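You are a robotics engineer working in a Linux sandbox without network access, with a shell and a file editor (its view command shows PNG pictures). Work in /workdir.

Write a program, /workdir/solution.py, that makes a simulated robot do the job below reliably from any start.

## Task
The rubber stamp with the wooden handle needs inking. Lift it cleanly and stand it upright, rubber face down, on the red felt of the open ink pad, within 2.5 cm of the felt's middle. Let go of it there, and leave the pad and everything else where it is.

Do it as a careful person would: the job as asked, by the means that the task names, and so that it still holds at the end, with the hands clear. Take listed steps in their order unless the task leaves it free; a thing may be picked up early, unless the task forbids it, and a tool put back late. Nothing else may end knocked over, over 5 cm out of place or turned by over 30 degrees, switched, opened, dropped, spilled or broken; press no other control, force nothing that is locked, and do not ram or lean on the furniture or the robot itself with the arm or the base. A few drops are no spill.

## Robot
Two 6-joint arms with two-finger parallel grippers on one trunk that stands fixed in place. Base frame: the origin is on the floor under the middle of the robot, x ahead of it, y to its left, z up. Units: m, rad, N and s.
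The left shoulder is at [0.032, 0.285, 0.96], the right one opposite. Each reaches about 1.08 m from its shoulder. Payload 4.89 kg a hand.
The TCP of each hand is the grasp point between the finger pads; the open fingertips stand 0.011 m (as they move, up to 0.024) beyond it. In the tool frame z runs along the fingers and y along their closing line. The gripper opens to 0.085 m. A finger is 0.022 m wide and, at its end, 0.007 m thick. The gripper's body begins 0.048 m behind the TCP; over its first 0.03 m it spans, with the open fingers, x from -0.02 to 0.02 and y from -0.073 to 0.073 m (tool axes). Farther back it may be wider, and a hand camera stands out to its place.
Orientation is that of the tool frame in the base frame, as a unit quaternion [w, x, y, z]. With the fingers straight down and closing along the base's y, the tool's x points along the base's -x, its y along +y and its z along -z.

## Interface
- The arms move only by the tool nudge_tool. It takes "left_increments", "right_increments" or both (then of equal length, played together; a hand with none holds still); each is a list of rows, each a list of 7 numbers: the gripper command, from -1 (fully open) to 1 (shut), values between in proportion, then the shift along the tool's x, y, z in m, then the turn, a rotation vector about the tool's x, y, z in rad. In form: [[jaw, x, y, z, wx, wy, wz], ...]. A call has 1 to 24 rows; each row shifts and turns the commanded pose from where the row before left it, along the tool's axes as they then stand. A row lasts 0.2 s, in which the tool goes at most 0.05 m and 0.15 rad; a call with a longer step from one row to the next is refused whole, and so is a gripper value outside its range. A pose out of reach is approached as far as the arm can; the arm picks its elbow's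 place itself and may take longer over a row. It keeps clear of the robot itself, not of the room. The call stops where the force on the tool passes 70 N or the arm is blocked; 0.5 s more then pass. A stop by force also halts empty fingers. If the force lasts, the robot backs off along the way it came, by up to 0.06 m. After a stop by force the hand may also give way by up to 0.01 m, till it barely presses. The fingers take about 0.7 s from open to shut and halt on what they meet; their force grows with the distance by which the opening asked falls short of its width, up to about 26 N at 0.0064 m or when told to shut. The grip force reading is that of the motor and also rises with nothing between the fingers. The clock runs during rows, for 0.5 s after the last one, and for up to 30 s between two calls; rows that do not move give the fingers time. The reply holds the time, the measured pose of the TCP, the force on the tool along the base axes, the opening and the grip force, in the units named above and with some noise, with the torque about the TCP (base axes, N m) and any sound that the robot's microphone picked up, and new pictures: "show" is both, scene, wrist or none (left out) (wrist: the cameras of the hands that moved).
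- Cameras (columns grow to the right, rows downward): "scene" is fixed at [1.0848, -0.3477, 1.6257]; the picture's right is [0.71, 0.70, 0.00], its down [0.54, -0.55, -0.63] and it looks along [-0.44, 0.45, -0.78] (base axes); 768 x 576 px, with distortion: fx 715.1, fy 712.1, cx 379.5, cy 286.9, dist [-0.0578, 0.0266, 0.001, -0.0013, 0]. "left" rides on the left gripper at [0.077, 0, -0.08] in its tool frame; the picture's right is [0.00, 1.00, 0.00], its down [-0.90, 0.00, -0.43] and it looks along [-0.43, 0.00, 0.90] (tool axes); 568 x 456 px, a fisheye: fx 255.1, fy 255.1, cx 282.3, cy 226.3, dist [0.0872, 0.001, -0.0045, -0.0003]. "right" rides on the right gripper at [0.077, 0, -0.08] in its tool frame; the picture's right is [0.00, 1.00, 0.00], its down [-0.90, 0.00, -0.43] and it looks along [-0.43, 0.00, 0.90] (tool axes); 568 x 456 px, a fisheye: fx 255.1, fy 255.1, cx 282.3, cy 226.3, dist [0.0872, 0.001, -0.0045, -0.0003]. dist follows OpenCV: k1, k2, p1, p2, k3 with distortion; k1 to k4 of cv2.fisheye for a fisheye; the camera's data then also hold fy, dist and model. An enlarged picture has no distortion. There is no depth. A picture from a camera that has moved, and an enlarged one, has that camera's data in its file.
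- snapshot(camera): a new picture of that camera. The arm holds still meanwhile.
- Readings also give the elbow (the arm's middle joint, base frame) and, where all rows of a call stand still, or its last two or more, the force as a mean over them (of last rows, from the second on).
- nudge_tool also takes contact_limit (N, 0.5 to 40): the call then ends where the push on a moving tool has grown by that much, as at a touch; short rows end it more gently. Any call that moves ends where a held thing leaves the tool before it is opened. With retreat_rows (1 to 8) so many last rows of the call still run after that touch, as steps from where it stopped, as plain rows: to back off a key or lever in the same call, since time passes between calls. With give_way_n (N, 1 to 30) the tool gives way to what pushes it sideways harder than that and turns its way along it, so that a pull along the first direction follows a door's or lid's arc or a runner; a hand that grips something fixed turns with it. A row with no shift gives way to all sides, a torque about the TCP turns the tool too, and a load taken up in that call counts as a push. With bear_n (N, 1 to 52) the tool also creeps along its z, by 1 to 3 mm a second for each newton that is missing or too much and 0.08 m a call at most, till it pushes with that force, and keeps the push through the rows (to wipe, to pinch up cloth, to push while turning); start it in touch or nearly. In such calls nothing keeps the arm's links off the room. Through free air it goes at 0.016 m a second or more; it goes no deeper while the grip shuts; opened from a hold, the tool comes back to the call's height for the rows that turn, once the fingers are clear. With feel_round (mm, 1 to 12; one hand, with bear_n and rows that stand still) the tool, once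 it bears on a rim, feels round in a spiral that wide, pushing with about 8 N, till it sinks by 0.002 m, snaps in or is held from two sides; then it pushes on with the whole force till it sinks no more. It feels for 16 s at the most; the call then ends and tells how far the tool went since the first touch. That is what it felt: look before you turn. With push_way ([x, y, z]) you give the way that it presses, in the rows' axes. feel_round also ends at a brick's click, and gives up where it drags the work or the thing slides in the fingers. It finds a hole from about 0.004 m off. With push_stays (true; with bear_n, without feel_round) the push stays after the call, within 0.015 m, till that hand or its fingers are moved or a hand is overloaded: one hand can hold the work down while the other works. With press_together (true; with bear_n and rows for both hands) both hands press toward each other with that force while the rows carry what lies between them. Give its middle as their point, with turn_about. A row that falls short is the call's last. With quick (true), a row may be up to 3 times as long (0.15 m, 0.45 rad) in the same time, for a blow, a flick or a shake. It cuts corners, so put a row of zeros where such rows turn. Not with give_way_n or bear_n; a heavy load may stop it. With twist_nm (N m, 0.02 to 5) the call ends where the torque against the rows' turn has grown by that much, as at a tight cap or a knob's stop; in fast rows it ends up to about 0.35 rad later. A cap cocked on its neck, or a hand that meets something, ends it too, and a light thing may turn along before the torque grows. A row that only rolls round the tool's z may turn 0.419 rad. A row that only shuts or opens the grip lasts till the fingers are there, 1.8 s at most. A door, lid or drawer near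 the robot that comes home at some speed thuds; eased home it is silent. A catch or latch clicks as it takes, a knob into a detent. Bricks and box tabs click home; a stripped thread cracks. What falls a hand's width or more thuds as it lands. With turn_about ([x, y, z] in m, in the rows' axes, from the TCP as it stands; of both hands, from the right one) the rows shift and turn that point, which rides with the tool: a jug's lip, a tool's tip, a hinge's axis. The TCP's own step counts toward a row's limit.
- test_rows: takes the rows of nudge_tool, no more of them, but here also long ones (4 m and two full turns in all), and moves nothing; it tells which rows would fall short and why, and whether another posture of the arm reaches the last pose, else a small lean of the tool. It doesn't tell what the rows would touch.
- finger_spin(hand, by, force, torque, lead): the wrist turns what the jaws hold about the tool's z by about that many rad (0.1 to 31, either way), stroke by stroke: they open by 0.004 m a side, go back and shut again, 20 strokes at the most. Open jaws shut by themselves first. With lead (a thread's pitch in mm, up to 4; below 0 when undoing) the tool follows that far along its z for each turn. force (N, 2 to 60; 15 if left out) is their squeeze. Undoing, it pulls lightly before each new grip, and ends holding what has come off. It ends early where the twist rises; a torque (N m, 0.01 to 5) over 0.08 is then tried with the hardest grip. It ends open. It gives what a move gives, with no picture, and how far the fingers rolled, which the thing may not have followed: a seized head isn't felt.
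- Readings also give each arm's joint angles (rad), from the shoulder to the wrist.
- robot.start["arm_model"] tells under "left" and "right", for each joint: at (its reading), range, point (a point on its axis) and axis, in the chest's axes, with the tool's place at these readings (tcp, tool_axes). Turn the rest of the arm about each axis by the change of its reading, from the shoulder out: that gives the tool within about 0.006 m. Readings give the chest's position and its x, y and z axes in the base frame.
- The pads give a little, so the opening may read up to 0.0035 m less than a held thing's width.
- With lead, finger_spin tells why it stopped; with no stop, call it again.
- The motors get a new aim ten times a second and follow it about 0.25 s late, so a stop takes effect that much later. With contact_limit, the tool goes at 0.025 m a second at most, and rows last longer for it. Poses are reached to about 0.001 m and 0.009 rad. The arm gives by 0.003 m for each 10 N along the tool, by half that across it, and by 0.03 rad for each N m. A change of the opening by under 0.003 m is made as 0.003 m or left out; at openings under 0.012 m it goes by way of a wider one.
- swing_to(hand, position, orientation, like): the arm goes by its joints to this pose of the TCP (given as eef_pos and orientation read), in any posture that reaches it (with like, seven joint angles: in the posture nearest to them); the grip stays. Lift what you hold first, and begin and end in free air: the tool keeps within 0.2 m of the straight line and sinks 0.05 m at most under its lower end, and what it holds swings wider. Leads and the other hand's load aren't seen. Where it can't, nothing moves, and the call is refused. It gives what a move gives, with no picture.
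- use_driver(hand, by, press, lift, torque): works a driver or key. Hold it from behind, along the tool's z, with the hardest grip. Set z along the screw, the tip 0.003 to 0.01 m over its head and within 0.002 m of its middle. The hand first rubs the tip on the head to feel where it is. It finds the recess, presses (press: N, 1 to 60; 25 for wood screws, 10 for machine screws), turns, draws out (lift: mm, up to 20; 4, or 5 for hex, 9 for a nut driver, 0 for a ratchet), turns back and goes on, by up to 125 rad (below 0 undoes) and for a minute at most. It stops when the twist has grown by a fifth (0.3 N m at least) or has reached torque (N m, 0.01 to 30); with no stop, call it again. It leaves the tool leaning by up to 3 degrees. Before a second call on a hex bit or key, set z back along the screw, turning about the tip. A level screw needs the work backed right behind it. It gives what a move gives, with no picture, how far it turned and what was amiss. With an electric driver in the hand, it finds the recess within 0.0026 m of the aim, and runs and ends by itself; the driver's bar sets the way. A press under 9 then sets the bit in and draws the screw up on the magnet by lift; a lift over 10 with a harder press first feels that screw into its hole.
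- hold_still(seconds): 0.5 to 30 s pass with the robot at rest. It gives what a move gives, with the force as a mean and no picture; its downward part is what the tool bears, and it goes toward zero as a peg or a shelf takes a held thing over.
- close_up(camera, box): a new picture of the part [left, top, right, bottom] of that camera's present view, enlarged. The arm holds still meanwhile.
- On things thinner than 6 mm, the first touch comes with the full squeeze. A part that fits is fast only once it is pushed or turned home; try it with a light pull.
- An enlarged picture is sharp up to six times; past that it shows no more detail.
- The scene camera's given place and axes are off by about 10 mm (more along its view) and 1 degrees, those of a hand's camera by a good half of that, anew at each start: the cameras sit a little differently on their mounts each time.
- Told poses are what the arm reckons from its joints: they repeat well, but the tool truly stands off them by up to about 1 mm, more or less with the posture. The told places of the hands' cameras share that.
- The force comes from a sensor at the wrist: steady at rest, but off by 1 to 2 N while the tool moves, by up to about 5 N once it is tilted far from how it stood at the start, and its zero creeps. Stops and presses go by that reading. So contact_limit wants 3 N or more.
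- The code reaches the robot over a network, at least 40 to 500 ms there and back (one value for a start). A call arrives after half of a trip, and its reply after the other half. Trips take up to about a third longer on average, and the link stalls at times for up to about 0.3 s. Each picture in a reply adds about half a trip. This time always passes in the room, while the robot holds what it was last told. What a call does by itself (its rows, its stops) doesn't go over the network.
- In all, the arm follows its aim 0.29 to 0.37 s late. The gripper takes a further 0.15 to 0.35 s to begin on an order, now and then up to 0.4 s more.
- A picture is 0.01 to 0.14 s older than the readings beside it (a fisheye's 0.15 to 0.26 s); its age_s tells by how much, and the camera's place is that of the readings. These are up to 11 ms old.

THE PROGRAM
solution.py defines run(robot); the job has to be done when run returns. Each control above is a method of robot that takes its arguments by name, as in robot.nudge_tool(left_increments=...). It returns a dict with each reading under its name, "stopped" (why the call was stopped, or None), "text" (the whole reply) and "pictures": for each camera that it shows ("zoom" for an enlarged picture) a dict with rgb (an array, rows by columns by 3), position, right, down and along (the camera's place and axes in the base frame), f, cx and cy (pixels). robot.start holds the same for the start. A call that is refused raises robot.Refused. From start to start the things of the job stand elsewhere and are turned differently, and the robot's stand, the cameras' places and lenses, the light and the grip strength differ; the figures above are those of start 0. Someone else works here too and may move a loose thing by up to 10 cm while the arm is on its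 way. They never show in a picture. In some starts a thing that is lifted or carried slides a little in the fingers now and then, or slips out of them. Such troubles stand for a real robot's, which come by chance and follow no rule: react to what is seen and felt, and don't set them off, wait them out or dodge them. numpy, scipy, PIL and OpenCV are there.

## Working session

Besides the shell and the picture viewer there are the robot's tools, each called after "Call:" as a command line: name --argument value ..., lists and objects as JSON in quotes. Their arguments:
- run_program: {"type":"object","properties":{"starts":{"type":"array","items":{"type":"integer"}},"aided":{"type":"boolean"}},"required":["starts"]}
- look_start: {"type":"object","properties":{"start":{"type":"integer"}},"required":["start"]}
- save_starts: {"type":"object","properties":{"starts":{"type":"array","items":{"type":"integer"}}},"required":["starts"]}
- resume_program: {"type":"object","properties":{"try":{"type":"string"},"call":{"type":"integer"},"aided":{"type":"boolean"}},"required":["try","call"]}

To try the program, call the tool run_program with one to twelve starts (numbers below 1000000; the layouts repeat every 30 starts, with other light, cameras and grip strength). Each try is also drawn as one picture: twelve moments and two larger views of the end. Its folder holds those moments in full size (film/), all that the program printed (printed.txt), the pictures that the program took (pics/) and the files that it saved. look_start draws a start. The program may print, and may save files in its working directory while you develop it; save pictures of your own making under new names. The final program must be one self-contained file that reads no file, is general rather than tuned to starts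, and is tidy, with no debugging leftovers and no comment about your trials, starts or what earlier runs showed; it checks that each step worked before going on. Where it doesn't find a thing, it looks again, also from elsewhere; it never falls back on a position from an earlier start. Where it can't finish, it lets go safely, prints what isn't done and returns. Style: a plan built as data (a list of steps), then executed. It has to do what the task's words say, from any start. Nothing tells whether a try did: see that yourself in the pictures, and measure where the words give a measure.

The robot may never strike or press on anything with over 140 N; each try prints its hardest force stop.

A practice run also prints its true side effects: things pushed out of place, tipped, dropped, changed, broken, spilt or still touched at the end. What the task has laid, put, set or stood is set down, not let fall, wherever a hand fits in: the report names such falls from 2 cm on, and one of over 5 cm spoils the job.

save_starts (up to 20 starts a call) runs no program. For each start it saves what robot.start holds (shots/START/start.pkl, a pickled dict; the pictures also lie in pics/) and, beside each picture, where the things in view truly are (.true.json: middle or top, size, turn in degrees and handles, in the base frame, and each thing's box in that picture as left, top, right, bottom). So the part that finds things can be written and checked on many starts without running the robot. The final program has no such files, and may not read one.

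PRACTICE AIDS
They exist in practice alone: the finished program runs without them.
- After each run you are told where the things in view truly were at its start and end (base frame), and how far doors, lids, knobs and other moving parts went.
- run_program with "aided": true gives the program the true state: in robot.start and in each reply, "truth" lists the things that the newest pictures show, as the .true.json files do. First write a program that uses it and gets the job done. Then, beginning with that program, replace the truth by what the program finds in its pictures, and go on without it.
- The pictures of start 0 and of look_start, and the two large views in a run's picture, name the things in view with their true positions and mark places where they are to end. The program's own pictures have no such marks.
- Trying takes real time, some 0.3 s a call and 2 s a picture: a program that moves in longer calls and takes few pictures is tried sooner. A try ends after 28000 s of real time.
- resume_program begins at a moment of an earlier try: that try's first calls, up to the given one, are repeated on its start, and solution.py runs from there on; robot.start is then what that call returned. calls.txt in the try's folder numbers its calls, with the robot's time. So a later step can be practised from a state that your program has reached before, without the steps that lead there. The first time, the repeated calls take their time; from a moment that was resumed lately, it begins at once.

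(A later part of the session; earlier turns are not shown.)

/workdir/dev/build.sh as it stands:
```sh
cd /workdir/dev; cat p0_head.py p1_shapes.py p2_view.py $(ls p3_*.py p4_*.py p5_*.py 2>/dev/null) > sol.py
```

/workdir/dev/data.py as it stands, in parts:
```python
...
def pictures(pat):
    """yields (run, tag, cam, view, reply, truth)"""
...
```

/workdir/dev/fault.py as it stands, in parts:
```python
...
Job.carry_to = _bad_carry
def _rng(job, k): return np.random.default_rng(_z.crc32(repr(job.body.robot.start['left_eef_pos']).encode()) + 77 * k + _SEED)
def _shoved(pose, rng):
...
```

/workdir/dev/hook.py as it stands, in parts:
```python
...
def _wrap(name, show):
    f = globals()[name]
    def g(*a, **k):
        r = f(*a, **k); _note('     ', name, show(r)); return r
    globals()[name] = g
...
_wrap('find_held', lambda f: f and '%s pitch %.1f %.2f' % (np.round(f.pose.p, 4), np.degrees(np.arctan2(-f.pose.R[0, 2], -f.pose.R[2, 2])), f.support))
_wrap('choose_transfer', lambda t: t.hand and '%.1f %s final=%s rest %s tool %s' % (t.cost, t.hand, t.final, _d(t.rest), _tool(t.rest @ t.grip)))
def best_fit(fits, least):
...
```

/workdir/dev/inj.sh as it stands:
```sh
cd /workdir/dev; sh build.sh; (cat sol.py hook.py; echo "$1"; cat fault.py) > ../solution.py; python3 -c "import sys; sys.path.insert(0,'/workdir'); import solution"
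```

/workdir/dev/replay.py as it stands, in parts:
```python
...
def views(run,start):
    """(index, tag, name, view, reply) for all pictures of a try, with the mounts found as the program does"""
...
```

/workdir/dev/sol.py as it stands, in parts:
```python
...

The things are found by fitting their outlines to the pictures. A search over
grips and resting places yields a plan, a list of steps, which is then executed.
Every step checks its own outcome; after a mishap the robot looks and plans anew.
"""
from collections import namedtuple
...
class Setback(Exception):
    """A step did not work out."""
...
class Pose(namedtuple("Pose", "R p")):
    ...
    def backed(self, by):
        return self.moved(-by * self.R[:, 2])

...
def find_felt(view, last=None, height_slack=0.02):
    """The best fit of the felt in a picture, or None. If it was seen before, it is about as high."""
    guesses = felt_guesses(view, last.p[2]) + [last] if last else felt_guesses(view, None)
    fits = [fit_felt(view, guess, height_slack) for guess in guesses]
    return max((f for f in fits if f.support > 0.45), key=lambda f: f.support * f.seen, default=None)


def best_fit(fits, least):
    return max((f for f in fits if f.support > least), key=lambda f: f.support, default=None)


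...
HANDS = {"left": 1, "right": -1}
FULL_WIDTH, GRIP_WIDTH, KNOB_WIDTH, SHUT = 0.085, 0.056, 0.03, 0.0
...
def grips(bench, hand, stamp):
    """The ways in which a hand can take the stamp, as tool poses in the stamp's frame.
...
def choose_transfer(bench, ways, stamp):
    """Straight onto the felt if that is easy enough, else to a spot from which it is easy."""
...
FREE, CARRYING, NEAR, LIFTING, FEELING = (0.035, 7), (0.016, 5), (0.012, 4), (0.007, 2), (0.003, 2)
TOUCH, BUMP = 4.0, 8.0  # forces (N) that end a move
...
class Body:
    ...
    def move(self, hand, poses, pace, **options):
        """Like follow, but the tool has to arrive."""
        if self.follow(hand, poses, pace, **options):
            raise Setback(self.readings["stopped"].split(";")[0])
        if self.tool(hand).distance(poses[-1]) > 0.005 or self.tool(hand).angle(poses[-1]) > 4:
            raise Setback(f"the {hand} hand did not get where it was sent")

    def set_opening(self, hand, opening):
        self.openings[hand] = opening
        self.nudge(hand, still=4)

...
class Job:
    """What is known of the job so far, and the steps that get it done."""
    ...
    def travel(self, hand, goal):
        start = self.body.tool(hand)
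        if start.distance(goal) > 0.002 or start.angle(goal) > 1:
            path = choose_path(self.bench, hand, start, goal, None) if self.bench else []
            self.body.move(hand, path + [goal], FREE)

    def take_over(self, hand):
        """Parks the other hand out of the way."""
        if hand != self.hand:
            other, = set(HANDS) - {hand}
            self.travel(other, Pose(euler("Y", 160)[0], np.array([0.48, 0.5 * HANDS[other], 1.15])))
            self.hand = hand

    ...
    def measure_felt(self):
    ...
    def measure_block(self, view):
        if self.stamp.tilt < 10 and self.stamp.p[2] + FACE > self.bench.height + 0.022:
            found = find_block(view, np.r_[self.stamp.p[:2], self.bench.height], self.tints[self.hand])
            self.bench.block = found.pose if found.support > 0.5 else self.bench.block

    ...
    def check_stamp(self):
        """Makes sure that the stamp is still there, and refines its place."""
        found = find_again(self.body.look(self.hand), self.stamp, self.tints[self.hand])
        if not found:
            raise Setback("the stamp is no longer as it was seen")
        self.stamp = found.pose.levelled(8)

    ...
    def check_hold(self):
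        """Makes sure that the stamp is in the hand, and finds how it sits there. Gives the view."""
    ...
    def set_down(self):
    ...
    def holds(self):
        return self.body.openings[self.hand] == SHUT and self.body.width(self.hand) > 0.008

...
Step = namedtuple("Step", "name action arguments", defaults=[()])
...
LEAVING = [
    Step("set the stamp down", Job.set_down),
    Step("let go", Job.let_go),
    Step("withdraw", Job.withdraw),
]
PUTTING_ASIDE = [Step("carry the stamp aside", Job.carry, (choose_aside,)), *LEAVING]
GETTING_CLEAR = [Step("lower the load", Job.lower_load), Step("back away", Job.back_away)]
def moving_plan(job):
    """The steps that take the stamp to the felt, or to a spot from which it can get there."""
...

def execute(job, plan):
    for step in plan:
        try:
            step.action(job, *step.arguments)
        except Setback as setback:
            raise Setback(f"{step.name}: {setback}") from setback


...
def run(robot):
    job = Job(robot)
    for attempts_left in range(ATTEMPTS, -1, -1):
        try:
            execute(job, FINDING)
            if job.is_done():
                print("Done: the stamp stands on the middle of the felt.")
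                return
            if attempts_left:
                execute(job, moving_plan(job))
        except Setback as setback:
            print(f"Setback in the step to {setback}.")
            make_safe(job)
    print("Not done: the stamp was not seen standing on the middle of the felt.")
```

```bash
cd /workdir; for s in 11 12 19 20 28 29; do echo == $s; grep -B3 "^set the stamp down" runs/015_start$s/log.txt | grep -E "find_felt|find_held" | cut -c1-90; done; sed -n '/^# -.* the steps of the job/,/^# -.* the plan/p' dev/sol.py
```

```text
== 11
      find_held [ 0.001 -0.    -0.002] pitch 29.3 0.76
      find_felt [0.975 0.256 0.863] y125 t0 0.94/0.70
      find_held [ 0.001 -0.    -0.002] pitch 28.0 0.75
      find_held [-0.    -0.    -0.002] pitch 31.5 0.65
      find_felt [0.974 0.256 0.863] y126 t0 0.91/0.70
== 12
      find_held None
      find_felt [ 1.035 -0.074  0.865] y174 t0 0.76/0.92
      find_held [-0.001  0.    -0.001] pitch 50.0 0.78
      find_held [-0.001  0.    -0.002] pitch 50.0 0.60
      find_felt [ 1.035 -0.072  0.863] y174 t0 0.85/0.71
== 19
      find_held [-0.001 -0.    -0.001] pitch 59.7 0.79
      find_held [-0.001  0.    -0.001] pitch 37.8 0.63
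      find_felt [0.939 0.144 0.864] y-47 t0 0.82/0.87
== 20
      find_held [ 0.001 -0.    -0.004] pitch 23.7 0.76
      find_felt None
      find_held [-0.     0.    -0.001] pitch 26.3 0.74
      find_felt [ 0.838 -0.022  0.863] y109 t0 0.86/0.89
== 28
      find_held [-0.001 -0.    -0.002] pitch 44.7 0.76
      find_felt [0.792 0.271 0.863] y14 t0 0.88/0.61
      find_held [-0.002  0.    -0.002] pitch 45.4 0.84
      find_held [-0.001 -0.    -0.002] pitch 47.0 0.68
      find_felt [0.791 0.271 0.863] y15 t0 0.94/0.70
== 29
      find_held [-0.002  0.    -0.001] pitch 45.5 0.76
      find_felt [ 0.999 -0.026  0.863] y82 t0 0.94/0.71
# ------------------------------------------------------------------ the steps of the job

# Poses from which the hands look over the bench: x, z, tilt and inward turn.
SURVEYS = [(0.62, 1.2, 35, 0), (0.68, 1.28, 20, 10), (0.58, 1.12, 45, 15)]


class Job:
    """What is known of the job so far, and the steps that get it done."""

    def __init__(self, robot):
        self.body = Body(robot)
        self.hand = None  # the hand that is at work over the bench
        self.bench = None
        self.tints = {}  # the bench's colour in each camera
        self.stamp = None  # where the stamp is thought to be
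        self.held = None  # the stamp in the tool's frame, while it is held
        self.transfer = None  # where the held stamp is to be set down
        self.stood = False  # whether the stamp was set down gently since it was last gripped
        self.surveys = 0

    # -------- getting about

    def travel(self, hand, goal):
        start = self.body.tool(hand)
        if start.distance(goal) > 0.002 or start.angle(goal) > 1:
            path = choose_path(self.bench, hand, start, goal, None) if self.bench else []
            self.body.move(hand, path + [goal], FREE)

    def take_over(self, hand):
        """Parks the other hand out of the way."""
        if hand != self.hand:
            other, = set(HANDS) - {hand}
            self.travel(other, Pose(euler("Y", 160)[0], np.array([0.48, 0.5 * HANDS[other], 1.15])))
            self.hand = hand

    def look_at(self, point, seen_from):
        hand, pose = choose_view(self.bench, point, self.hand, seen_from)
        self.take_over(hand)
        self.travel(hand, pose)
        view = self.body.look(hand)
        seen_from.append(view.camera.p)
        return view

    # -------- finding the things

    def survey(self):
        """Looks over the whole bench with all cameras, each time from somewhat elsewhere."""
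        x, z, tilt, inward = SURVEYS[self.surveys % len(SURVEYS)]
        self.surveys += 1
        views = {}
        for hand in sorted(HANDS, key=lambda hand: hand != self.hand):
            side = HANDS[hand]
            self.travel(hand, Pose(euler("ZY", -side * inward, 180 - tilt)[0], np.array([x, 0.2 * side, z])))
            views[hand] = self.body.look(hand)
        self.hand = None
        views["scene"] = self.body.look_from_room()
        if not self.bench:
            felts = [find_felt(view) for view in views.values()]
            felt = max(filter(None, felts), key=lambda f: f.support * f.seen, default=None)
            if not felt:
                raise Setback("the ink pad is not to be seen")
            self.tints = {name: bench_colour(view, felt.pose) for name, view in views.items()}
            self.bench = Bench([views[hand] for hand in HANDS], felt.pose)
        else:
            felt = best_fit(filter(None, (find_felt(view, self.bench.felt) for view in views.values())), 0)
            self.bench.felt = felt.pose if felt else self.bench.felt
        fits = {name: find_stamps(view, self.bench.height, self.tints[name]) for name, view in views.items()}
        self.stamp = most_seen(fits.values())

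    def get_bearings(self):
        """Surveys the bench unless the stamp's place is known roughly, and picks a hand."""
        if not self.stamp:
            self.survey()
        if not self.stamp:
            raise Setback("the stamp is not to be seen")
        if not self.hand:
            ways = [grips(self.bench, hand, self.stamp) for hand in HANDS]
            self.take_over(onto_felt(self.bench, ways, self.stamp).hand or "left")

    def measure_felt(self):
        seen_from = []
        for _ in range(4):
            view = self.look_at(self.bench.felt.p, seen_from)
            aimed, found = self.bench.felt, find_felt(view, self.bench.felt)
            if found:
                self.bench.felt = found.pose
                if found.pose.distance(aimed) < 0.06:
                    return
        self.stamp = None
        raise Setback("the felt is not where it was seen")

    def measure_stamp(self):
        """Looks at the stamp from nearby, till one view is clear or two views agree."""
        seen_from, before = [], None
        for _ in range(5):
            aimed = self.stamp
            view, tint = self.look_at(aimed.p, seen_from), self.tints[self.hand]
            fits = find_stamps(view, self.bench.height, tint) + [fit_stamp(view, aimed, tint)]
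            found = best_fit((f for f in fits if self.bench.can_bear(f.pose)), 0.5)
            if found:
                self.stamp = found.pose
                clear = found.support > 0.68 and found.pose.distance(aimed) < 0.07
                if clear or before and alike(found.pose, before.pose):
                    self.stamp = self.bench.settled(found.pose, view.camera.p)
                    return self.measure_block(view)
            elif len(seen_from) > 1 and not before:
                break
            before = found
        self.stamp = None
        raise Setback("the stamp is not where it was seen")

    def measure_block(self, view):
        if self.stamp.tilt < 10 and self.stamp.p[2] + FACE > self.bench.height + 0.022:
            found = find_block(view, np.r_[self.stamp.p[:2], self.bench.height], self.tints[self.hand])
            self.bench.block = found.pose if found.support > 0.5 else self.bench.block

    def is_done(self):
        """Whether the stamp was set down, and then seen upright on the felt's middle."""
        face = self.bench.felt.inverse() @ self.stamp @ level_pose(FACE * UP, 0)
        corners = face.apply(STAMP.pieces[0] - FACE * UP)[:, :2]
        return (self.stood and face.tilt < 10 and face.p[2] < 0.012
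                and np.hypot(*face.p[:2]) < 0.018 and np.all(np.abs(corners) < FELT_SIZE / 2 + 0.001))

    # -------- taking the stamp

    def come_near(self, grip):
        self.travel(self.hand, (self.stamp @ grip).backed(0.1))
        self.body.set_opening(self.hand, GRIP_WIDTH)
        self.check_stamp()

    def close_in(self, grip, short_by):
        goal = (self.stamp @ grip).backed(short_by)
        self.body.move(self.hand, [goal], NEAR, contact_limit=BUMP)
        self.check_stamp()

    def check_stamp(self):
        """Makes sure that the stamp is still there, and refines its place."""
        found = find_again(self.body.look(self.hand), self.stamp, self.tints[self.hand])
        if not found:
            raise Setback("the stamp is no longer as it was seen")
        self.stamp = found.pose.levelled(8)

    def grip(self, grip):
        tool, goal = self.body.tool(self.hand), self.stamp @ grip
        if tool.distance(goal) > 0.002:
            self.body.move(self.hand, [Pose(tool.R, goal.p)], NEAR, contact_limit=BUMP)
        self.stood = False
        self.body.set_opening(self.hand, SHUT)
        expected = BASE_TOP - FACE if abs(grip.R[2, 1]) > 0.8 else KNOB_WIDTH
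        if abs(self.body.width(self.hand) - expected) > 0.005:
            raise Setback("the fingers missed their hold")
        self.held = self.body.tool(self.hand).inverse() @ self.stamp
        self.held.p[1] = grip.inverse().p[1]  # the fingers centre what they take

    def check_hold(self):
        """Makes sure that the stamp is in the hand, and finds how it sits there. Gives the view."""
        view, tool = self.body.look(self.hand), self.body.tool(self.hand)
        self.stamp = tool @ self.held
        if not self.holds():
            raise Setback("the stamp has slipped out of the fingers")
        found = find_held(view, tool, self.held, self.tints[self.hand])
        self.held = found.pose if found else self.held
        view.covers += [(tool @ self.held).apply(piece) for piece in STAMP.pieces[1:]]
        return view

    def lift(self):
        self.body.move(self.hand, [self.body.tool(self.hand).moved(LIFT * UP)], LIFTING)
        self.check_hold()

    # -------- setting it down

    def carry_to(self, goal):
        tool = self.body.tool(self.hand)
        self.body.move(self.hand, choose_path(self.bench, self.hand, tool, goal, self.held), CARRYING)
        return self.check_hold()

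    def carry(self, choose):
        """Takes the stamp over the place that choose gives it, even if it slides or the pad moves."""
        for _ in range(6):
            grip = self.held.inverse()
            ways = [Grips(self.hand, np.zeros(1), grip.R[None], grip.p[None])]
            transfer = choose(self.bench, ways, self.body.tool(self.hand) @ self.held)
            if not transfer.hand:
                raise Setback("there is no place to which the hand can take the stamp")
            felt, view = self.bench.felt, self.carry_to(transfer.rest @ grip)
            if transfer.final:
                self.follow_felt(view)
            rest = alike_to(self.bench.felt, felt) @ felt.inverse() @ transfer.rest
            stamp = self.body.tool(self.hand) @ self.held
            if np.hypot(*(stamp.p - rest.p)[:2]) < 0.008 and stamp.angle(rest) < 8:
                self.transfer = transfer._replace(rest=rest)
                return
        raise Setback("the stamp could not be brought over its place")

    def follow_felt(self, view):
        """Finds the felt under the held stamp, else from farther back, else with the room's camera."""
        felt, tool = self.bench.felt, self.body.tool(self.hand)
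        found = find_felt(view, felt, 0.003)
        if not found and tool.R[2, 0] < 0.1:
            back = tool.moved(0.02 * UP + 0.06 * unit((tool.R[:, 0] - tool.R[:, 2]) * [1, 1, 0]))
            found = find_felt(self.carry_to(back), felt, 0.003)
            self.carry_to(tool)
        if not found:
            found = find_felt(self.body.look_from_room(), felt)
            if not found:
                raise Setback("the felt is no longer to be seen")
            if np.hypot(*(found.pose.p - felt.p)[:2]) < 0.03:
                return
        self.bench.felt = Pose(found.pose.R, np.r_[found.pose.p[:2], felt.p[2]])

    def set_down(self):
        goal, tool = self.transfer.rest @ self.held.inverse(), self.body.tool(self.hand)
        self.body.move(self.hand, [Pose(goal.R, np.r_[goal.p[:2], tool.p[2]])], NEAR)
        if not self.body.follow(self.hand, [goal.moved(-0.014 * UP)], FEELING, contact_limit=TOUCH):
            raise Setback("the stamp met nothing to stand on")
        view = self.check_hold()
        found = self.transfer.final and find_felt(view, self.bench.felt, 0.003)
        if found and found.pose.distance(self.bench.felt) > 0.015:
            self.bench.felt = found.pose
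            raise Setback("the pad has been moved")

    def let_go(self):
        self.body.set_opening(self.hand, GRIP_WIDTH)
        if self.body.width(self.hand) < GRIP_WIDTH - 0.008:
            raise Setback("the fingers did not open")
        self.held, self.stood = None, True

    def withdraw(self):
        self.body.move(self.hand, [self.body.tool(self.hand).backed(0.09)], NEAR)
        self.body.set_opening(self.hand, FULL_WIDTH)

    def holds(self):
        return self.body.openings[self.hand] == SHUT and self.body.width(self.hand) > 0.008

    # -------- after a setback

    def lower_load(self):
        """Lowers a held stamp straight down till it meets something."""
        if self.held and self.holds():
            below = self.body.tool(self.hand).moved(-0.12 * UP)
            self.body.follow(self.hand, [below], FEELING, contact_limit=TOUCH)

    def back_away(self):
        """Lets go of whatever is between the fingers, and takes the hand away from the bench."""
        if self.held:
            self.stamp, self.held = self.body.tool(self.hand) @ self.held, None
        if self.holds():
            self.body.set_opening(self.hand, min(FULL_WIDTH, self.body.width(self.hand) + 0.026))
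        if self.body.openings[self.hand] < FULL_WIDTH:
            self.body.follow(self.hand, [self.body.tool(self.hand).backed(0.07).moved(0.02 * UP)], NEAR)
            self.body.set_opening(self.hand, FULL_WIDTH)


# ------------------------------------------------------------------ the plan
```

```bash
cd /workdir/dev; python3 - <<'EOF'
s=open('p5_run.py').read()
s=s.replace('''        else:
            felt = best_fit(filter(None, (find_felt(view, self.bench.felt) for view in views.values())), 0)
            self.bench.felt = felt.pose if felt else self.bench.felt
''','')
s=s.replace('''        self.stamp = None
        raise Setback("the felt is not where it was seen")''','''        self.stamp = self.bench = None
        raise Setback("the felt is not where it was seen")''')
s=s.replace("self.transfer = None  # where the held stamp is to be set down","self.transfer = None  # how the stamp is to be gripped, and where it is to be set down")
old=s[s.index("    def come_near(self, grip):"):s.index("    def check_stamp")]
s=s.replace(old,'''    def choose_grip(self):
        ways = [grips(self.bench, hand, self.stamp) for hand in HANDS]
        self.transfer = choose_transfer(self.bench, ways, self.stamp)
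        if not self.transfer.hand:
            self.stamp = None
            raise Setback("no hand can take the stamp where it lies")
        self.take_over(self.transfer.hand)

    def come_near(self, short_by):
        self.travel(self.hand, (self.stamp @ self.transfer.grip).backed(short_by))
        self.body.set_opening(self.hand, GRIP_WIDTH)
        self.check_stamp()

    def close_in(self, short_by):
        goal = (self.stamp @ self.transfer.grip).backed(short_by)
        self.body.move(self.hand, [goal], NEAR, contact_limit=BUMP)
        self.check_stamp()

''')
s=s.replace('''    def grip(self, grip):
        tool, goal''','''    def grip(self):
        grip = self.transfer.grip
        tool, goal''')
s=s.replace("return self.measure_block(view)","self.measure_block(view)\n                    return")
s=s.replace('''    def measure_block(self, view):
''','''    def measure_block(self, view):
        """Finds the block, if the stamp stands raised on it."""
''')
s=s.replace('''    def measure_felt(self):
''','''    def measure_felt(self):
        """Looks at the felt from nearby, till a view that was aimed at it shows it."""
''')
s=s.replace('''    def set_down(self):
''','''    def set_down(self):
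        """Lowers the stamp till it touches, and makes sure that the pad has stayed where it was."""
''')
# holds() belongs with the checks of the grip
h=s[s.index("    def holds(self):"):s.index("    # -------- after a setback")]
s=s.replace(h,'').replace("    def check_hold(self):",h+"    def check_hold(self):")
old=s[s.index("PUTTING_ASIDE = "):s.index("def execute")]
s=s.replace(old,'''MOVING = [
    Step("choose a grip", Job.choose_grip),
    Step("come near the stamp", Job.come_near, (0.1,)),
    Step("close in", Job.close_in, (0.045,)),
    Step("put the fingers around the stamp", Job.close_in, (0.0,)),
    Step("grip the stamp", Job.grip),
    Step("lift the stamp", Job.lift),
    Step("carry the stamp", Job.carry, (choose_transfer,)),
    *LEAVING,
]
PUTTING_ASIDE = [
    Step("carry the stamp aside", Job.carry, (choose_aside,)),
    *LEAVING,
]
GETTING_CLEAR = [
    Step("lower the load", Job.lower_load),
    Step("back away", Job.back_away),
]


''')
s=s.replace("execute(job, moving_plan(job))","execute(job, MOVING)")
s=s.replace('''        except Setback as setback:
            raise Setback(f"{step.name}: {setback}") from setback''','''        except (Setback, ValueError, cv2.error) as trouble:
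            raise Setback(f"{step.name}: {trouble}") from trouble''')
open('p5_run.py','w').write(s)
h=open('p0_head.py').read()
h=h.replace('''The things are found by fitting their outlines to the pictures. A search over
grips and resting places yields a plan, a list of steps, which is then executed.
Every step checks its own outcome; after a mishap the robot looks and plans anew.
''','''The things are found by fitting their outlines to the pictures, and a search over
grips and resting places tells how to move the stamp. The plan, at the end of this
file, consists of lists of steps. Every step checks its own outcome; after a setback
the robot puts down what it holds, looks again and starts over.
''')
open('p0_head.py','w').write(h)
k=open('hook.py').read()
k=k.replace("""_wrap('choose_transfer', lambda t""","""_ct = choose_transfer
_wrap('choose_transfer', lambda t""")
k=k.replace("def best_fit(fits, least):","MOVING[6] = MOVING[6]._replace(arguments=(choose_transfer,))\ndef best_fit(fits, least):")
open('hook.py','w').write(k)
t=open('fault.py').read()
t=t[:t.index("def _rng(job")]
open('fault.py','w').write(t)
EOF
sh build.sh; sed -n '/^# -.* the arm and the room/,/^def hand_parts/p' sol.py | head -5; sed -n '/^# -.* choosing what to do/,/^def best_transfer/p' sol.py; awk 'length>110{print FILENAME": "FNR": "length}' p?_*.py
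```

```text
# ------------------------------------------------------------------ the arm and the room it needs

HANDS = {"left": 1, "right": -1}
FULL_WIDTH, GRIP_WIDTH, KNOB_WIDTH, SHUT = 0.085, 0.056, 0.03, 0.0
LIFT = 0.042
# ------------------------------------------------------------------ choosing what to do

Grips = namedtuple("Grips", "hand cost R p")
Transfer = namedtuple("Transfer", "cost hand grip rest final")
Hold = namedtuple("Hold", "point strictness keep_off cost")
HANDLE = np.vstack(STAMP.pieces[2:] + [lathe([(-0.035, 0.008), (-0.016, 0.011)])])[::4]
HOLDS = [Hold(np.zeros(3), [0, 0, 8], STAMP_BASE, 0)]
HOLDS += [Hold(np.array([side * x, 0, -0.052]), strictness, HANDLE, 60)
          for side in (-1, 1) for x, strictness in ((0.022, [30, 0, 30]), (0.028, [30, 30, 0]))]
HAND_PROFILE = np.array([(-0.07, 0.1, 0.1), (-0.06, 0.023, 0.065), (-0.024, 0.023, 0.065), (-0.02, 0.014, 0.044),
                         (0.026, 0.014, 0.044), (0.028, -1, -1)])
TOOL_TURNS = euler("ZYZ", np.arange(-100, 101, 5), 180 - np.arange(0, 71, 5), [0, 180])
PAUSES = np.vstack([euler("ZYZ", np.arange(0, 360, 20), tilt, rolls)
                    for tilt, rolls in ((0, 0), (89, [90, 270]), (107, [0, 180]))])


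def grips(bench, hand, stamp):
    """The ways in which a hand can take the stamp, as tool poses in the stamp's frame.

    The fingers close level. A shallow grip keeps their tips off the bench under a fallen stamp.
    The base should be on the camera's side of the fingers, so that it and the felt can be seen.
    """
    found = []
    for hold in HOLDS:
        R = np.vstack([TOOL_TURNS] * 2)
        shallow = np.repeat([False, True], len(TOOL_TURNS))
        p = stamp.apply(hold.point) + np.where(shallow[:, None], 0.005 * UP - 0.008 * R[..., 2], -0.001 * UP)
        skew = np.linalg.norm(R[..., 1] @ stamp.R * hold.strictness, axis=-1)
        x, y, z = np.moveaxis((stamp.apply(hold.keep_off) - p[:, None]) @ R, -1, 0)
        half_x, half_y = (np.interp(z, HAND_PROFILE[:, 0], HAND_PROFILE[:, k]) for k in (1, 2))
        able = (skew < 4.5) & np.all((np.abs(x) > half_x) | (np.abs(y) > half_y), -1)
        cost = hold.cost + 8 * shallow + 35 * (x.mean(-1) < -0.008) + skew ** 2
        R, p = R[able], p[able]
        found.append((cost[able] + bench.effort(hand, R, p), stamp.R.T @ R, stamp.inverse().apply(p)))
    cost, R, p = map(np.concatenate, zip(*found))
    return Grips(hand, *(values[np.isfinite(cost)] for values in (cost, R, p)))


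def best_transfer(bench, ways, stamp, rest, extra, final):
p3_find.py: 172: 112
p4_plan.py: 136: 113
```

```bash
cd /workdir/dev; cat build.sh; wc -l p*.py; cat p0_head.py p1_shapes.py p2_view.py
```

```text
cd /workdir/dev; cat p0_head.py p1_shapes.py p2_view.py $(ls p3_*.py p4_*.py p5_*.py 2>/dev/null) > sol.py
  106 p0_head.py
   75 p1_shapes.py
  156 p2_view.py
  243 p3_find.py
  266 p4_plan.py
  415 p5_run.py
 1261 total
"""Stand the rubber stamp on the felt of the open ink pad.

The things are found by fitting their outlines to the pictures, and a search over
grips and resting places tells how to move the stamp. The plan, at the end of this
file, consists of lists of steps. Every step checks its own outcome; after a setback
the robot puts down what it holds, looks again and starts over.
"""
from collections import namedtuple
from contextlib import suppress
from copy import copy
from functools import lru_cache

import cv2
import numpy as np
from scipy.spatial.transform import Rotation, Slerp

UP = np.array([0.0, 0.0, 1.0])


class Setback(Exception):
    """A step did not work out."""


# ------------------------------------------------------------------ geometry

def unit(v):
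    return v / (np.linalg.norm(v, axis=-1, keepdims=True) + 1e-12)


def turn(rotvec):
    return Rotation.from_rotvec(rotvec).as_matrix()


def rotvec(matrix):
    return Rotation.from_matrix(matrix).as_rotvec()


def euler(axes, *degrees):
    """Rotations about the moving axes, for every combination of the given angles."""
    angles = np.stack(np.meshgrid(*degrees, indexing="ij"), -1).reshape(-1, len(axes))
    return Rotation.from_euler(axes, angles, degrees=True).as_matrix()


def swing(a, b):
    """The smallest rotation that takes direction a to direction b."""
    axis = np.cross(a, b)
    return turn(unit(axis) * np.arctan2(np.linalg.norm(axis), a @ b))


def lattice(xs, ys, zs):
    return np.stack(np.meshgrid(xs, ys, zs, indexing="ij"), -1).reshape(-1, 3).astype(float)


class Pose(namedtuple("Pose", "R p")):
    """A rigid placement: rotation matrix R and position p."""

    def __matmul__(self, other):
        return Pose(self.R @ other.R, self.apply(other.p))

    def apply(self, points):
        return points @ self.R.T + self.p

    def inverse(self):
        return Pose(self.R.T, -self.p @ self.R)

    def moved(self, by):
        return Pose(self.R, self.p + by)

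    def backed(self, by):
        return self.moved(-by * self.R[:, 2])

    def levelled(self, within):
        """Upright, if it leans by less than so many degrees."""
        return Pose(swing(self.R[:, 2], UP) @ self.R, self.p) if self.tilt < within else self

    def distance(self, other):
        return np.linalg.norm(self.p - other.p)

    def angle(self, other):
        return np.degrees(np.linalg.norm(rotvec(self.R.T @ other.R)))

    @property
    def tilt(self):
        return np.degrees(np.arccos(np.clip(self.R[2, 2], -1, 1)))

    @property
    def yaw(self):
        return np.degrees(np.arctan2(self.R[1, 0], self.R[0, 0]))


def level_pose(position, yaw):
    return Pose(euler("Z", yaw)[0], np.array(position, float))


HALF_TURN = level_pose([0, 0, 0], 180)


def alike_to(a, b):
    """Of the two poses in which a two-sided thing looks as at a, the one nearer to b."""
    return min(a, a @ HALF_TURN, key=b.angle)


def alike(a, b):
    return a.distance(b) < 0.02 and alike_to(a, b).angle(b) < 15


# ------------------------------------------------------------------ shapes

def box(length, width, low, high, bevel=0.0):
    inner = lattice([bevel - length / 2, length / 2 - bevel], [bevel - width / 2, width / 2 - bevel],
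                    [low + bevel, high - bevel])
    ball = unit(lattice(*[[-1, -0.4, 0, 0.4, 1]] * 3)) if bevel else np.zeros((1, 3))
    return (inner[:, None] + bevel * ball).reshape(-1, 3)


def lathe(profile):
    angles = np.linspace(0, 2 * np.pi, 32, endpoint=False)
    return np.vstack([np.c_[r * np.cos(angles), r * np.sin(angles), np.full(32, z)] for z, r in profile])


def slab(half_width, inner, outer, tip):
    """A part of a finger, with rounded corners at its tip."""
    radius = 0.0044
    arc = [(half_width - radius + radius * np.cos(a), tip - radius + radius * np.sin(a))
           for a in np.linspace(0, np.pi / 2, 6)] + [(half_width, -0.0272)]
    return np.array([(side * x, y, z) for x, z in arc for side in (-1, 1) for y in (inner, outer)])


class Shape:
    """Convex pieces, and what a step of colour from inside to outside says for an edge."""

    def __init__(self, pieces, spacing, contrast, hidden_by=lambda piece, eye: ()):
        self.pieces, self.spacing, self.contrast, self.hidden_by = pieces, spacing, contrast, hidden_by
        self.points = np.vstack(pieces)
        self.middle = (self.points.min(0) + self.points.max(0)) / 2


LOG_RED = np.array([1.0, 0.48, 0.33])
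EDGE_WEIGHTS = np.array([0.6, 1.3, 1.6], np.float32)


def any_step(inside, outside):
    return np.linalg.norm((inside - outside) * EDGE_WEIGHTS, axis=-1) / 0.12


def red_step(inside, outside):
    return (inside - outside) @ np.array([0.15, 0.2, 1.0]) / 0.1


def dark_step(inside, outside):
    return (outside - inside)[..., 0] / 0.2


def stamp_hidden_by(piece, eye):
    """The pieces (rubber, base, neck, knob) that may hide the edges of one of them."""
    if eye[2] > BASE_TOP:
        return [(1, 2, 3), (2, 3), (1, 3), (2,)][piece]
    return [() if eye[2] < BASE_LOW else (1,), (0,), (0, 1, 3), (0, 1, 2)][piece]


# The stamp's frame has its origin in the middle of the knob, z up the handle and x along the base.
KNOB_RADIUS = 0.0158
FACE, BASE_LOW, BASE_TOP = -0.061, -0.0577, -0.0441
KNOB = [(-0.0254, 0.007), (-0.006, 0.0146), (-0.002, 0.0158), (0.002, 0.0157), (0.006, 0.0151),
        (0.009, 0.0137), (0.012, 0.0106), (0.0176, 0.0003)]
STAMP = Shape([box(0.057, 0.0255, FACE, BASE_LOW), box(0.0625, 0.0303, BASE_LOW, BASE_TOP, 0.0026),
               lathe([(BASE_TOP, 0.0085), KNOB[0]]), lathe(KNOB)], 0.0025, any_step, stamp_hidden_by)
RESTS = np.vstack([euler("Z", np.arange(0, 180, 10)),
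                   euler("ZYZ", np.arange(0, 360, 6), [75, 90, 107], [0, 90]),
                   euler("ZYZ", np.arange(0, 360, 12), [25, 50], [0, 90])])
FELT_SIZE = np.array([0.1016, 0.0636])
FELT = Shape([box(*FELT_SIZE, 0, 0)], 0.003, red_step)
FELT_HEIGHT, LID = 0.014, 0.072
PAD = box(0.11, 0.144, -FELT_HEIGHT, 0.002) + [0, LID / 2, 0]
BLOCK = Shape([box(0.16, 0.05, 0, 0.03)], 0.004, any_step)
FINGER = [slab(0.0107, 0.043, 0.0497, 0.0103), slab(0.0085, 0.0497, 0.055, 0.0042)]
OPEN_FINGERS = Shape(FINGER + [piece * [1, -1, 1] for piece in FINGER], 0.0015, dark_step,
                     lambda piece, eye: (piece ^ 1,))
WORK_SPACE = np.array([[0.6, -0.45, 0.7], [1.33, 0.7, 1.1]])


# ------------------------------------------------------------------ pictures

def sample(image, pixels):
    flat = pixels.reshape(-1, pixels.shape[-2], 2).astype(np.float32)
    values = cv2.remap(image, flat, None, cv2.INTER_LINEAR, borderMode=cv2.BORDER_REPLICATE)
    return values.reshape(pixels.shape[:-1] + image.shape[2:])


class View:
    """A picture with its camera. Its colours are held as log brightness, warmth and redness."""

    def __init__(self, picture, camera=None):
        axes = np.array([picture["right"], picture["down"], picture["along"]], float).T
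        self.camera = camera or Pose(axes, np.array(picture["position"], float))
        self.focal = np.array([picture["f"], picture.get("fy", picture["f"])])
        self.centre = np.array([picture["cx"], picture["cy"]])
        self.fisheye = picture.get("model") == "fisheye"
        self.dist = np.array(picture.get("dist", np.zeros(5)), float)
        rgb = cv2.GaussianBlur(np.asarray(picture["rgb"], np.float32), (0, 0), 0.7)
        r, g, b = np.log(rgb + 12).transpose(2, 0, 1)
        self.colours = np.dstack([(r + g + b) / 3, r - b, r - g - 0.45 * (r - b)])
        self.size = np.array(rgb.shape[1::-1])
        self.covers = []

    def project(self, points):
        x, y, z = np.moveaxis((points - self.camera.p) @ self.camera.R, -1, 0)
        if self.fisheye:
            r = np.hypot(x, y) + 1e-12
            t = np.arctan2(r, z)
            gain = t * (1 + sum(k * t ** (2 * i + 2) for i, k in enumerate(self.dist))) / r
            x, y = x * gain, y * gain
        else:
            k1, k2, p1, p2, k3 = self.dist
            x, y = (np.clip(v / np.maximum(z, 1e-6), -1.2, 1.2) for v in (x, y))
            q = x * x + y * y
            gain = 1 + k1 * q + k2 * q ** 2 + k3 * q ** 3
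            x, y = (x * gain + 2 * p1 * x * y + p2 * (q + 2 * x * x),
                    y * gain + 2 * p2 * x * y + p1 * (q + 2 * y * y))
        return np.stack([x, y], -1) * self.focal + self.centre

    def rays(self, pixels):
        flat = ((np.asarray(pixels, float) - self.centre) / self.focal).reshape(-1, 1, 2)
        undistort = cv2.fisheye.undistortPoints if self.fisheye else cv2.undistortPoints
        flat = undistort(flat, np.eye(3), self.dist).reshape(-1, 2)
        return unit(np.c_[flat, np.ones(len(flat))]) @ self.camera.R.T

    def shows(self, pixels):
        """Whether the pixels lie in the picture, and not behind something known to cover it."""
        seen = np.all((pixels > 2) & (pixels < self.size - 3), -1)
        if self.fisheye:
            seen &= np.linalg.norm(pixels - self.centre, axis=-1) < 0.52 * self.size[0]
        for corners in self.covers:
            seen &= depth_inside(pixels, cv2.convexHull(self.project(corners).astype(np.float32))[:, 0]) < -2
        return seen


def depth_inside(points, polygon):
    """How far points lie inside a convex, counter-clockwise polygon (below 0: outside)."""
    sides = unit(np.roll(polygon, -1, 0) - polygon)
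    inward = np.stack([-sides[:, 1], sides[:, 0]])
    return (points @ inward - (polygon * inward.T).sum(1)).min(-1)


def facing(direction):
    """Axes (as columns) whose third one is the given direction."""
    across = unit(np.cross(direction, np.eye(3)[np.abs(direction).argmin()]))
    return np.stack([across, np.cross(direction, across), direction], 1)


def outline(shape, eye, spacing):
    """Points on the visible edges of a shape seen from eye, with outward normals (shape frame)."""
    axes = facing(unit(shape.middle - eye))
    reach = np.linalg.norm(shape.middle - eye)

    def flatten(points):
        local = (points - eye) @ axes
        return local[:, :2] / local[:, 2:] * reach

    rims = [piece[cv2.convexHull(flatten(piece).astype(np.float32), returnPoints=False)[:, 0]]
            for piece in shape.pieces]
    found = []
    for i, rim in enumerate(rims):
        loop = np.vstack([rim, rim[:1]])
        way = np.r_[0, np.cumsum(np.linalg.norm(np.diff(flatten(loop), axis=0), axis=1))]
        at = np.arange(spacing / 2, way[-1], spacing)
        points, ahead, behind = (np.stack([np.interp((at + d) % way[-1], way, c) for c in loop.T], 1)
                                 for d in (0, 0.001, -0.001))
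        normals = unit(np.cross(ahead - behind, points - eye))
        seen = np.ones(len(points), bool)
        for j in shape.hidden_by(i, eye):
            seen &= depth_inside(flatten(points + 0.0008 * normals), flatten(rims[j])) < 0
        found.append(np.c_[points, normals, np.full(len(points), i)][seen])
    found = np.vstack(found)
    return found[:, :3], found[:, 3:6], found[:, 6].astype(int)


def find_edges(view, shape, pose, width):
    """Looks for the edge within width (m) across each point of the outline.

    Gives the points, their pixel normals, the edges' pixels, their quality and the pixels per metre.
    """
    points, normals, _ = outline(shape, pose.inverse().apply(view.camera.p), shape.spacing)
    points, normals = pose.apply(points), normals @ pose.R.T
    pixels = view.project(points)
    across = (view.project(points + 1e-4 * normals) - pixels) / 1e-4
    scale = np.linalg.norm(across, axis=1).mean()
    across = unit(across)
    half = max(3, int(round(width * scale)) + 1)
    steps = np.arange(-half - 1, half + 2)
    lines = pixels[:, None] + steps[:, None] * across[:, None]
    aside = across[:, None, ::-1] * [1, -1]
    profile = sum(sample(view.colours, lines + k * aside) for k in (-1.5, 0, 1.5)) / 3
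    contrast = shape.contrast(profile[:, :-2], profile[:, 2:])
    liked = np.sqrt(np.maximum(contrast, 0)) * np.exp(-0.7 * (steps[1:-1] / half) ** 2)
    peak = (contrast[:, 1:-1] >= contrast[:, :-2]) & (contrast[:, 1:-1] > contrast[:, 2:])
    best = (liked[:, 1:-1] * peak).argmax(1) + 1
    rows = np.arange(len(points))
    a, b, c = (contrast[rows, best + k] for k in (-1, 0, 1))
    offset = steps[best + 1] + np.clip(0.5 * (a - c) / np.minimum(a - 2 * b + c, -1e-6), -0.5, 0.5)
    quality = np.clip(b, 0, 1) ** 2 * peak[rows, best - 1]
    seen = view.shows(pixels)
    edges = pixels + offset[:, None] * across
    return points[seen], across[seen], edges[seen], quality[seen], scale, seen.mean()


Fit = namedtuple("Fit", "pose support seen")


def fit(view, shape, pose, slack, widths=(0.005, 0.004, 0.003, 0.002, 0.0015)):
    """Moves a shape onto its edges in the picture.

    slack tells how far it may be off: three shifts (m) and three turns (degrees), in base axes.
    The result's support is the share of the outline that lies on an edge.
    """
    prior, slack = pose, np.r_[slack[:3], np.radians(slack[3:])] + 1e-7
    for width in widths:
        points, across, edges, quality, scale, seen = find_edges(view, shape, pose, width)
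        if len(points) < 8:
            return Fit(pose, 0.0, seen)
        local = pose.inverse().apply(points)
        noise = max(0.5, 0.15 * width * scale)
        for _ in range(3):
            points = pose.apply(local)
            pixels = view.project(points)
            miss = ((edges - pixels) * across).sum(1)
            pull = np.stack([((view.project(points + 1e-5 * e) - pixels) * across).sum(1)
                             for e in np.eye(3)], 1) / 1e-5
            slope = np.c_[pull, np.cross(points - pose.p, pull)] * slack
            weight = quality / (1 + (miss / (2 * noise)) ** 2) ** 2 / (2 * noise) ** 2
            strayed = np.r_[pose.p - prior.p, rotvec(pose.R @ prior.R.T)] / slack
            step = slack * np.linalg.solve(slope.T * weight @ slope + np.eye(6),
                                           slope.T * weight @ miss - strayed)
            pose = Pose(turn(step[3:]) @ pose.R, pose.p + step[:3])
    return Fit(pose, np.mean(quality * np.exp(-(miss / max(0.9, 0.0007 * scale)) ** 2)), seen)
```

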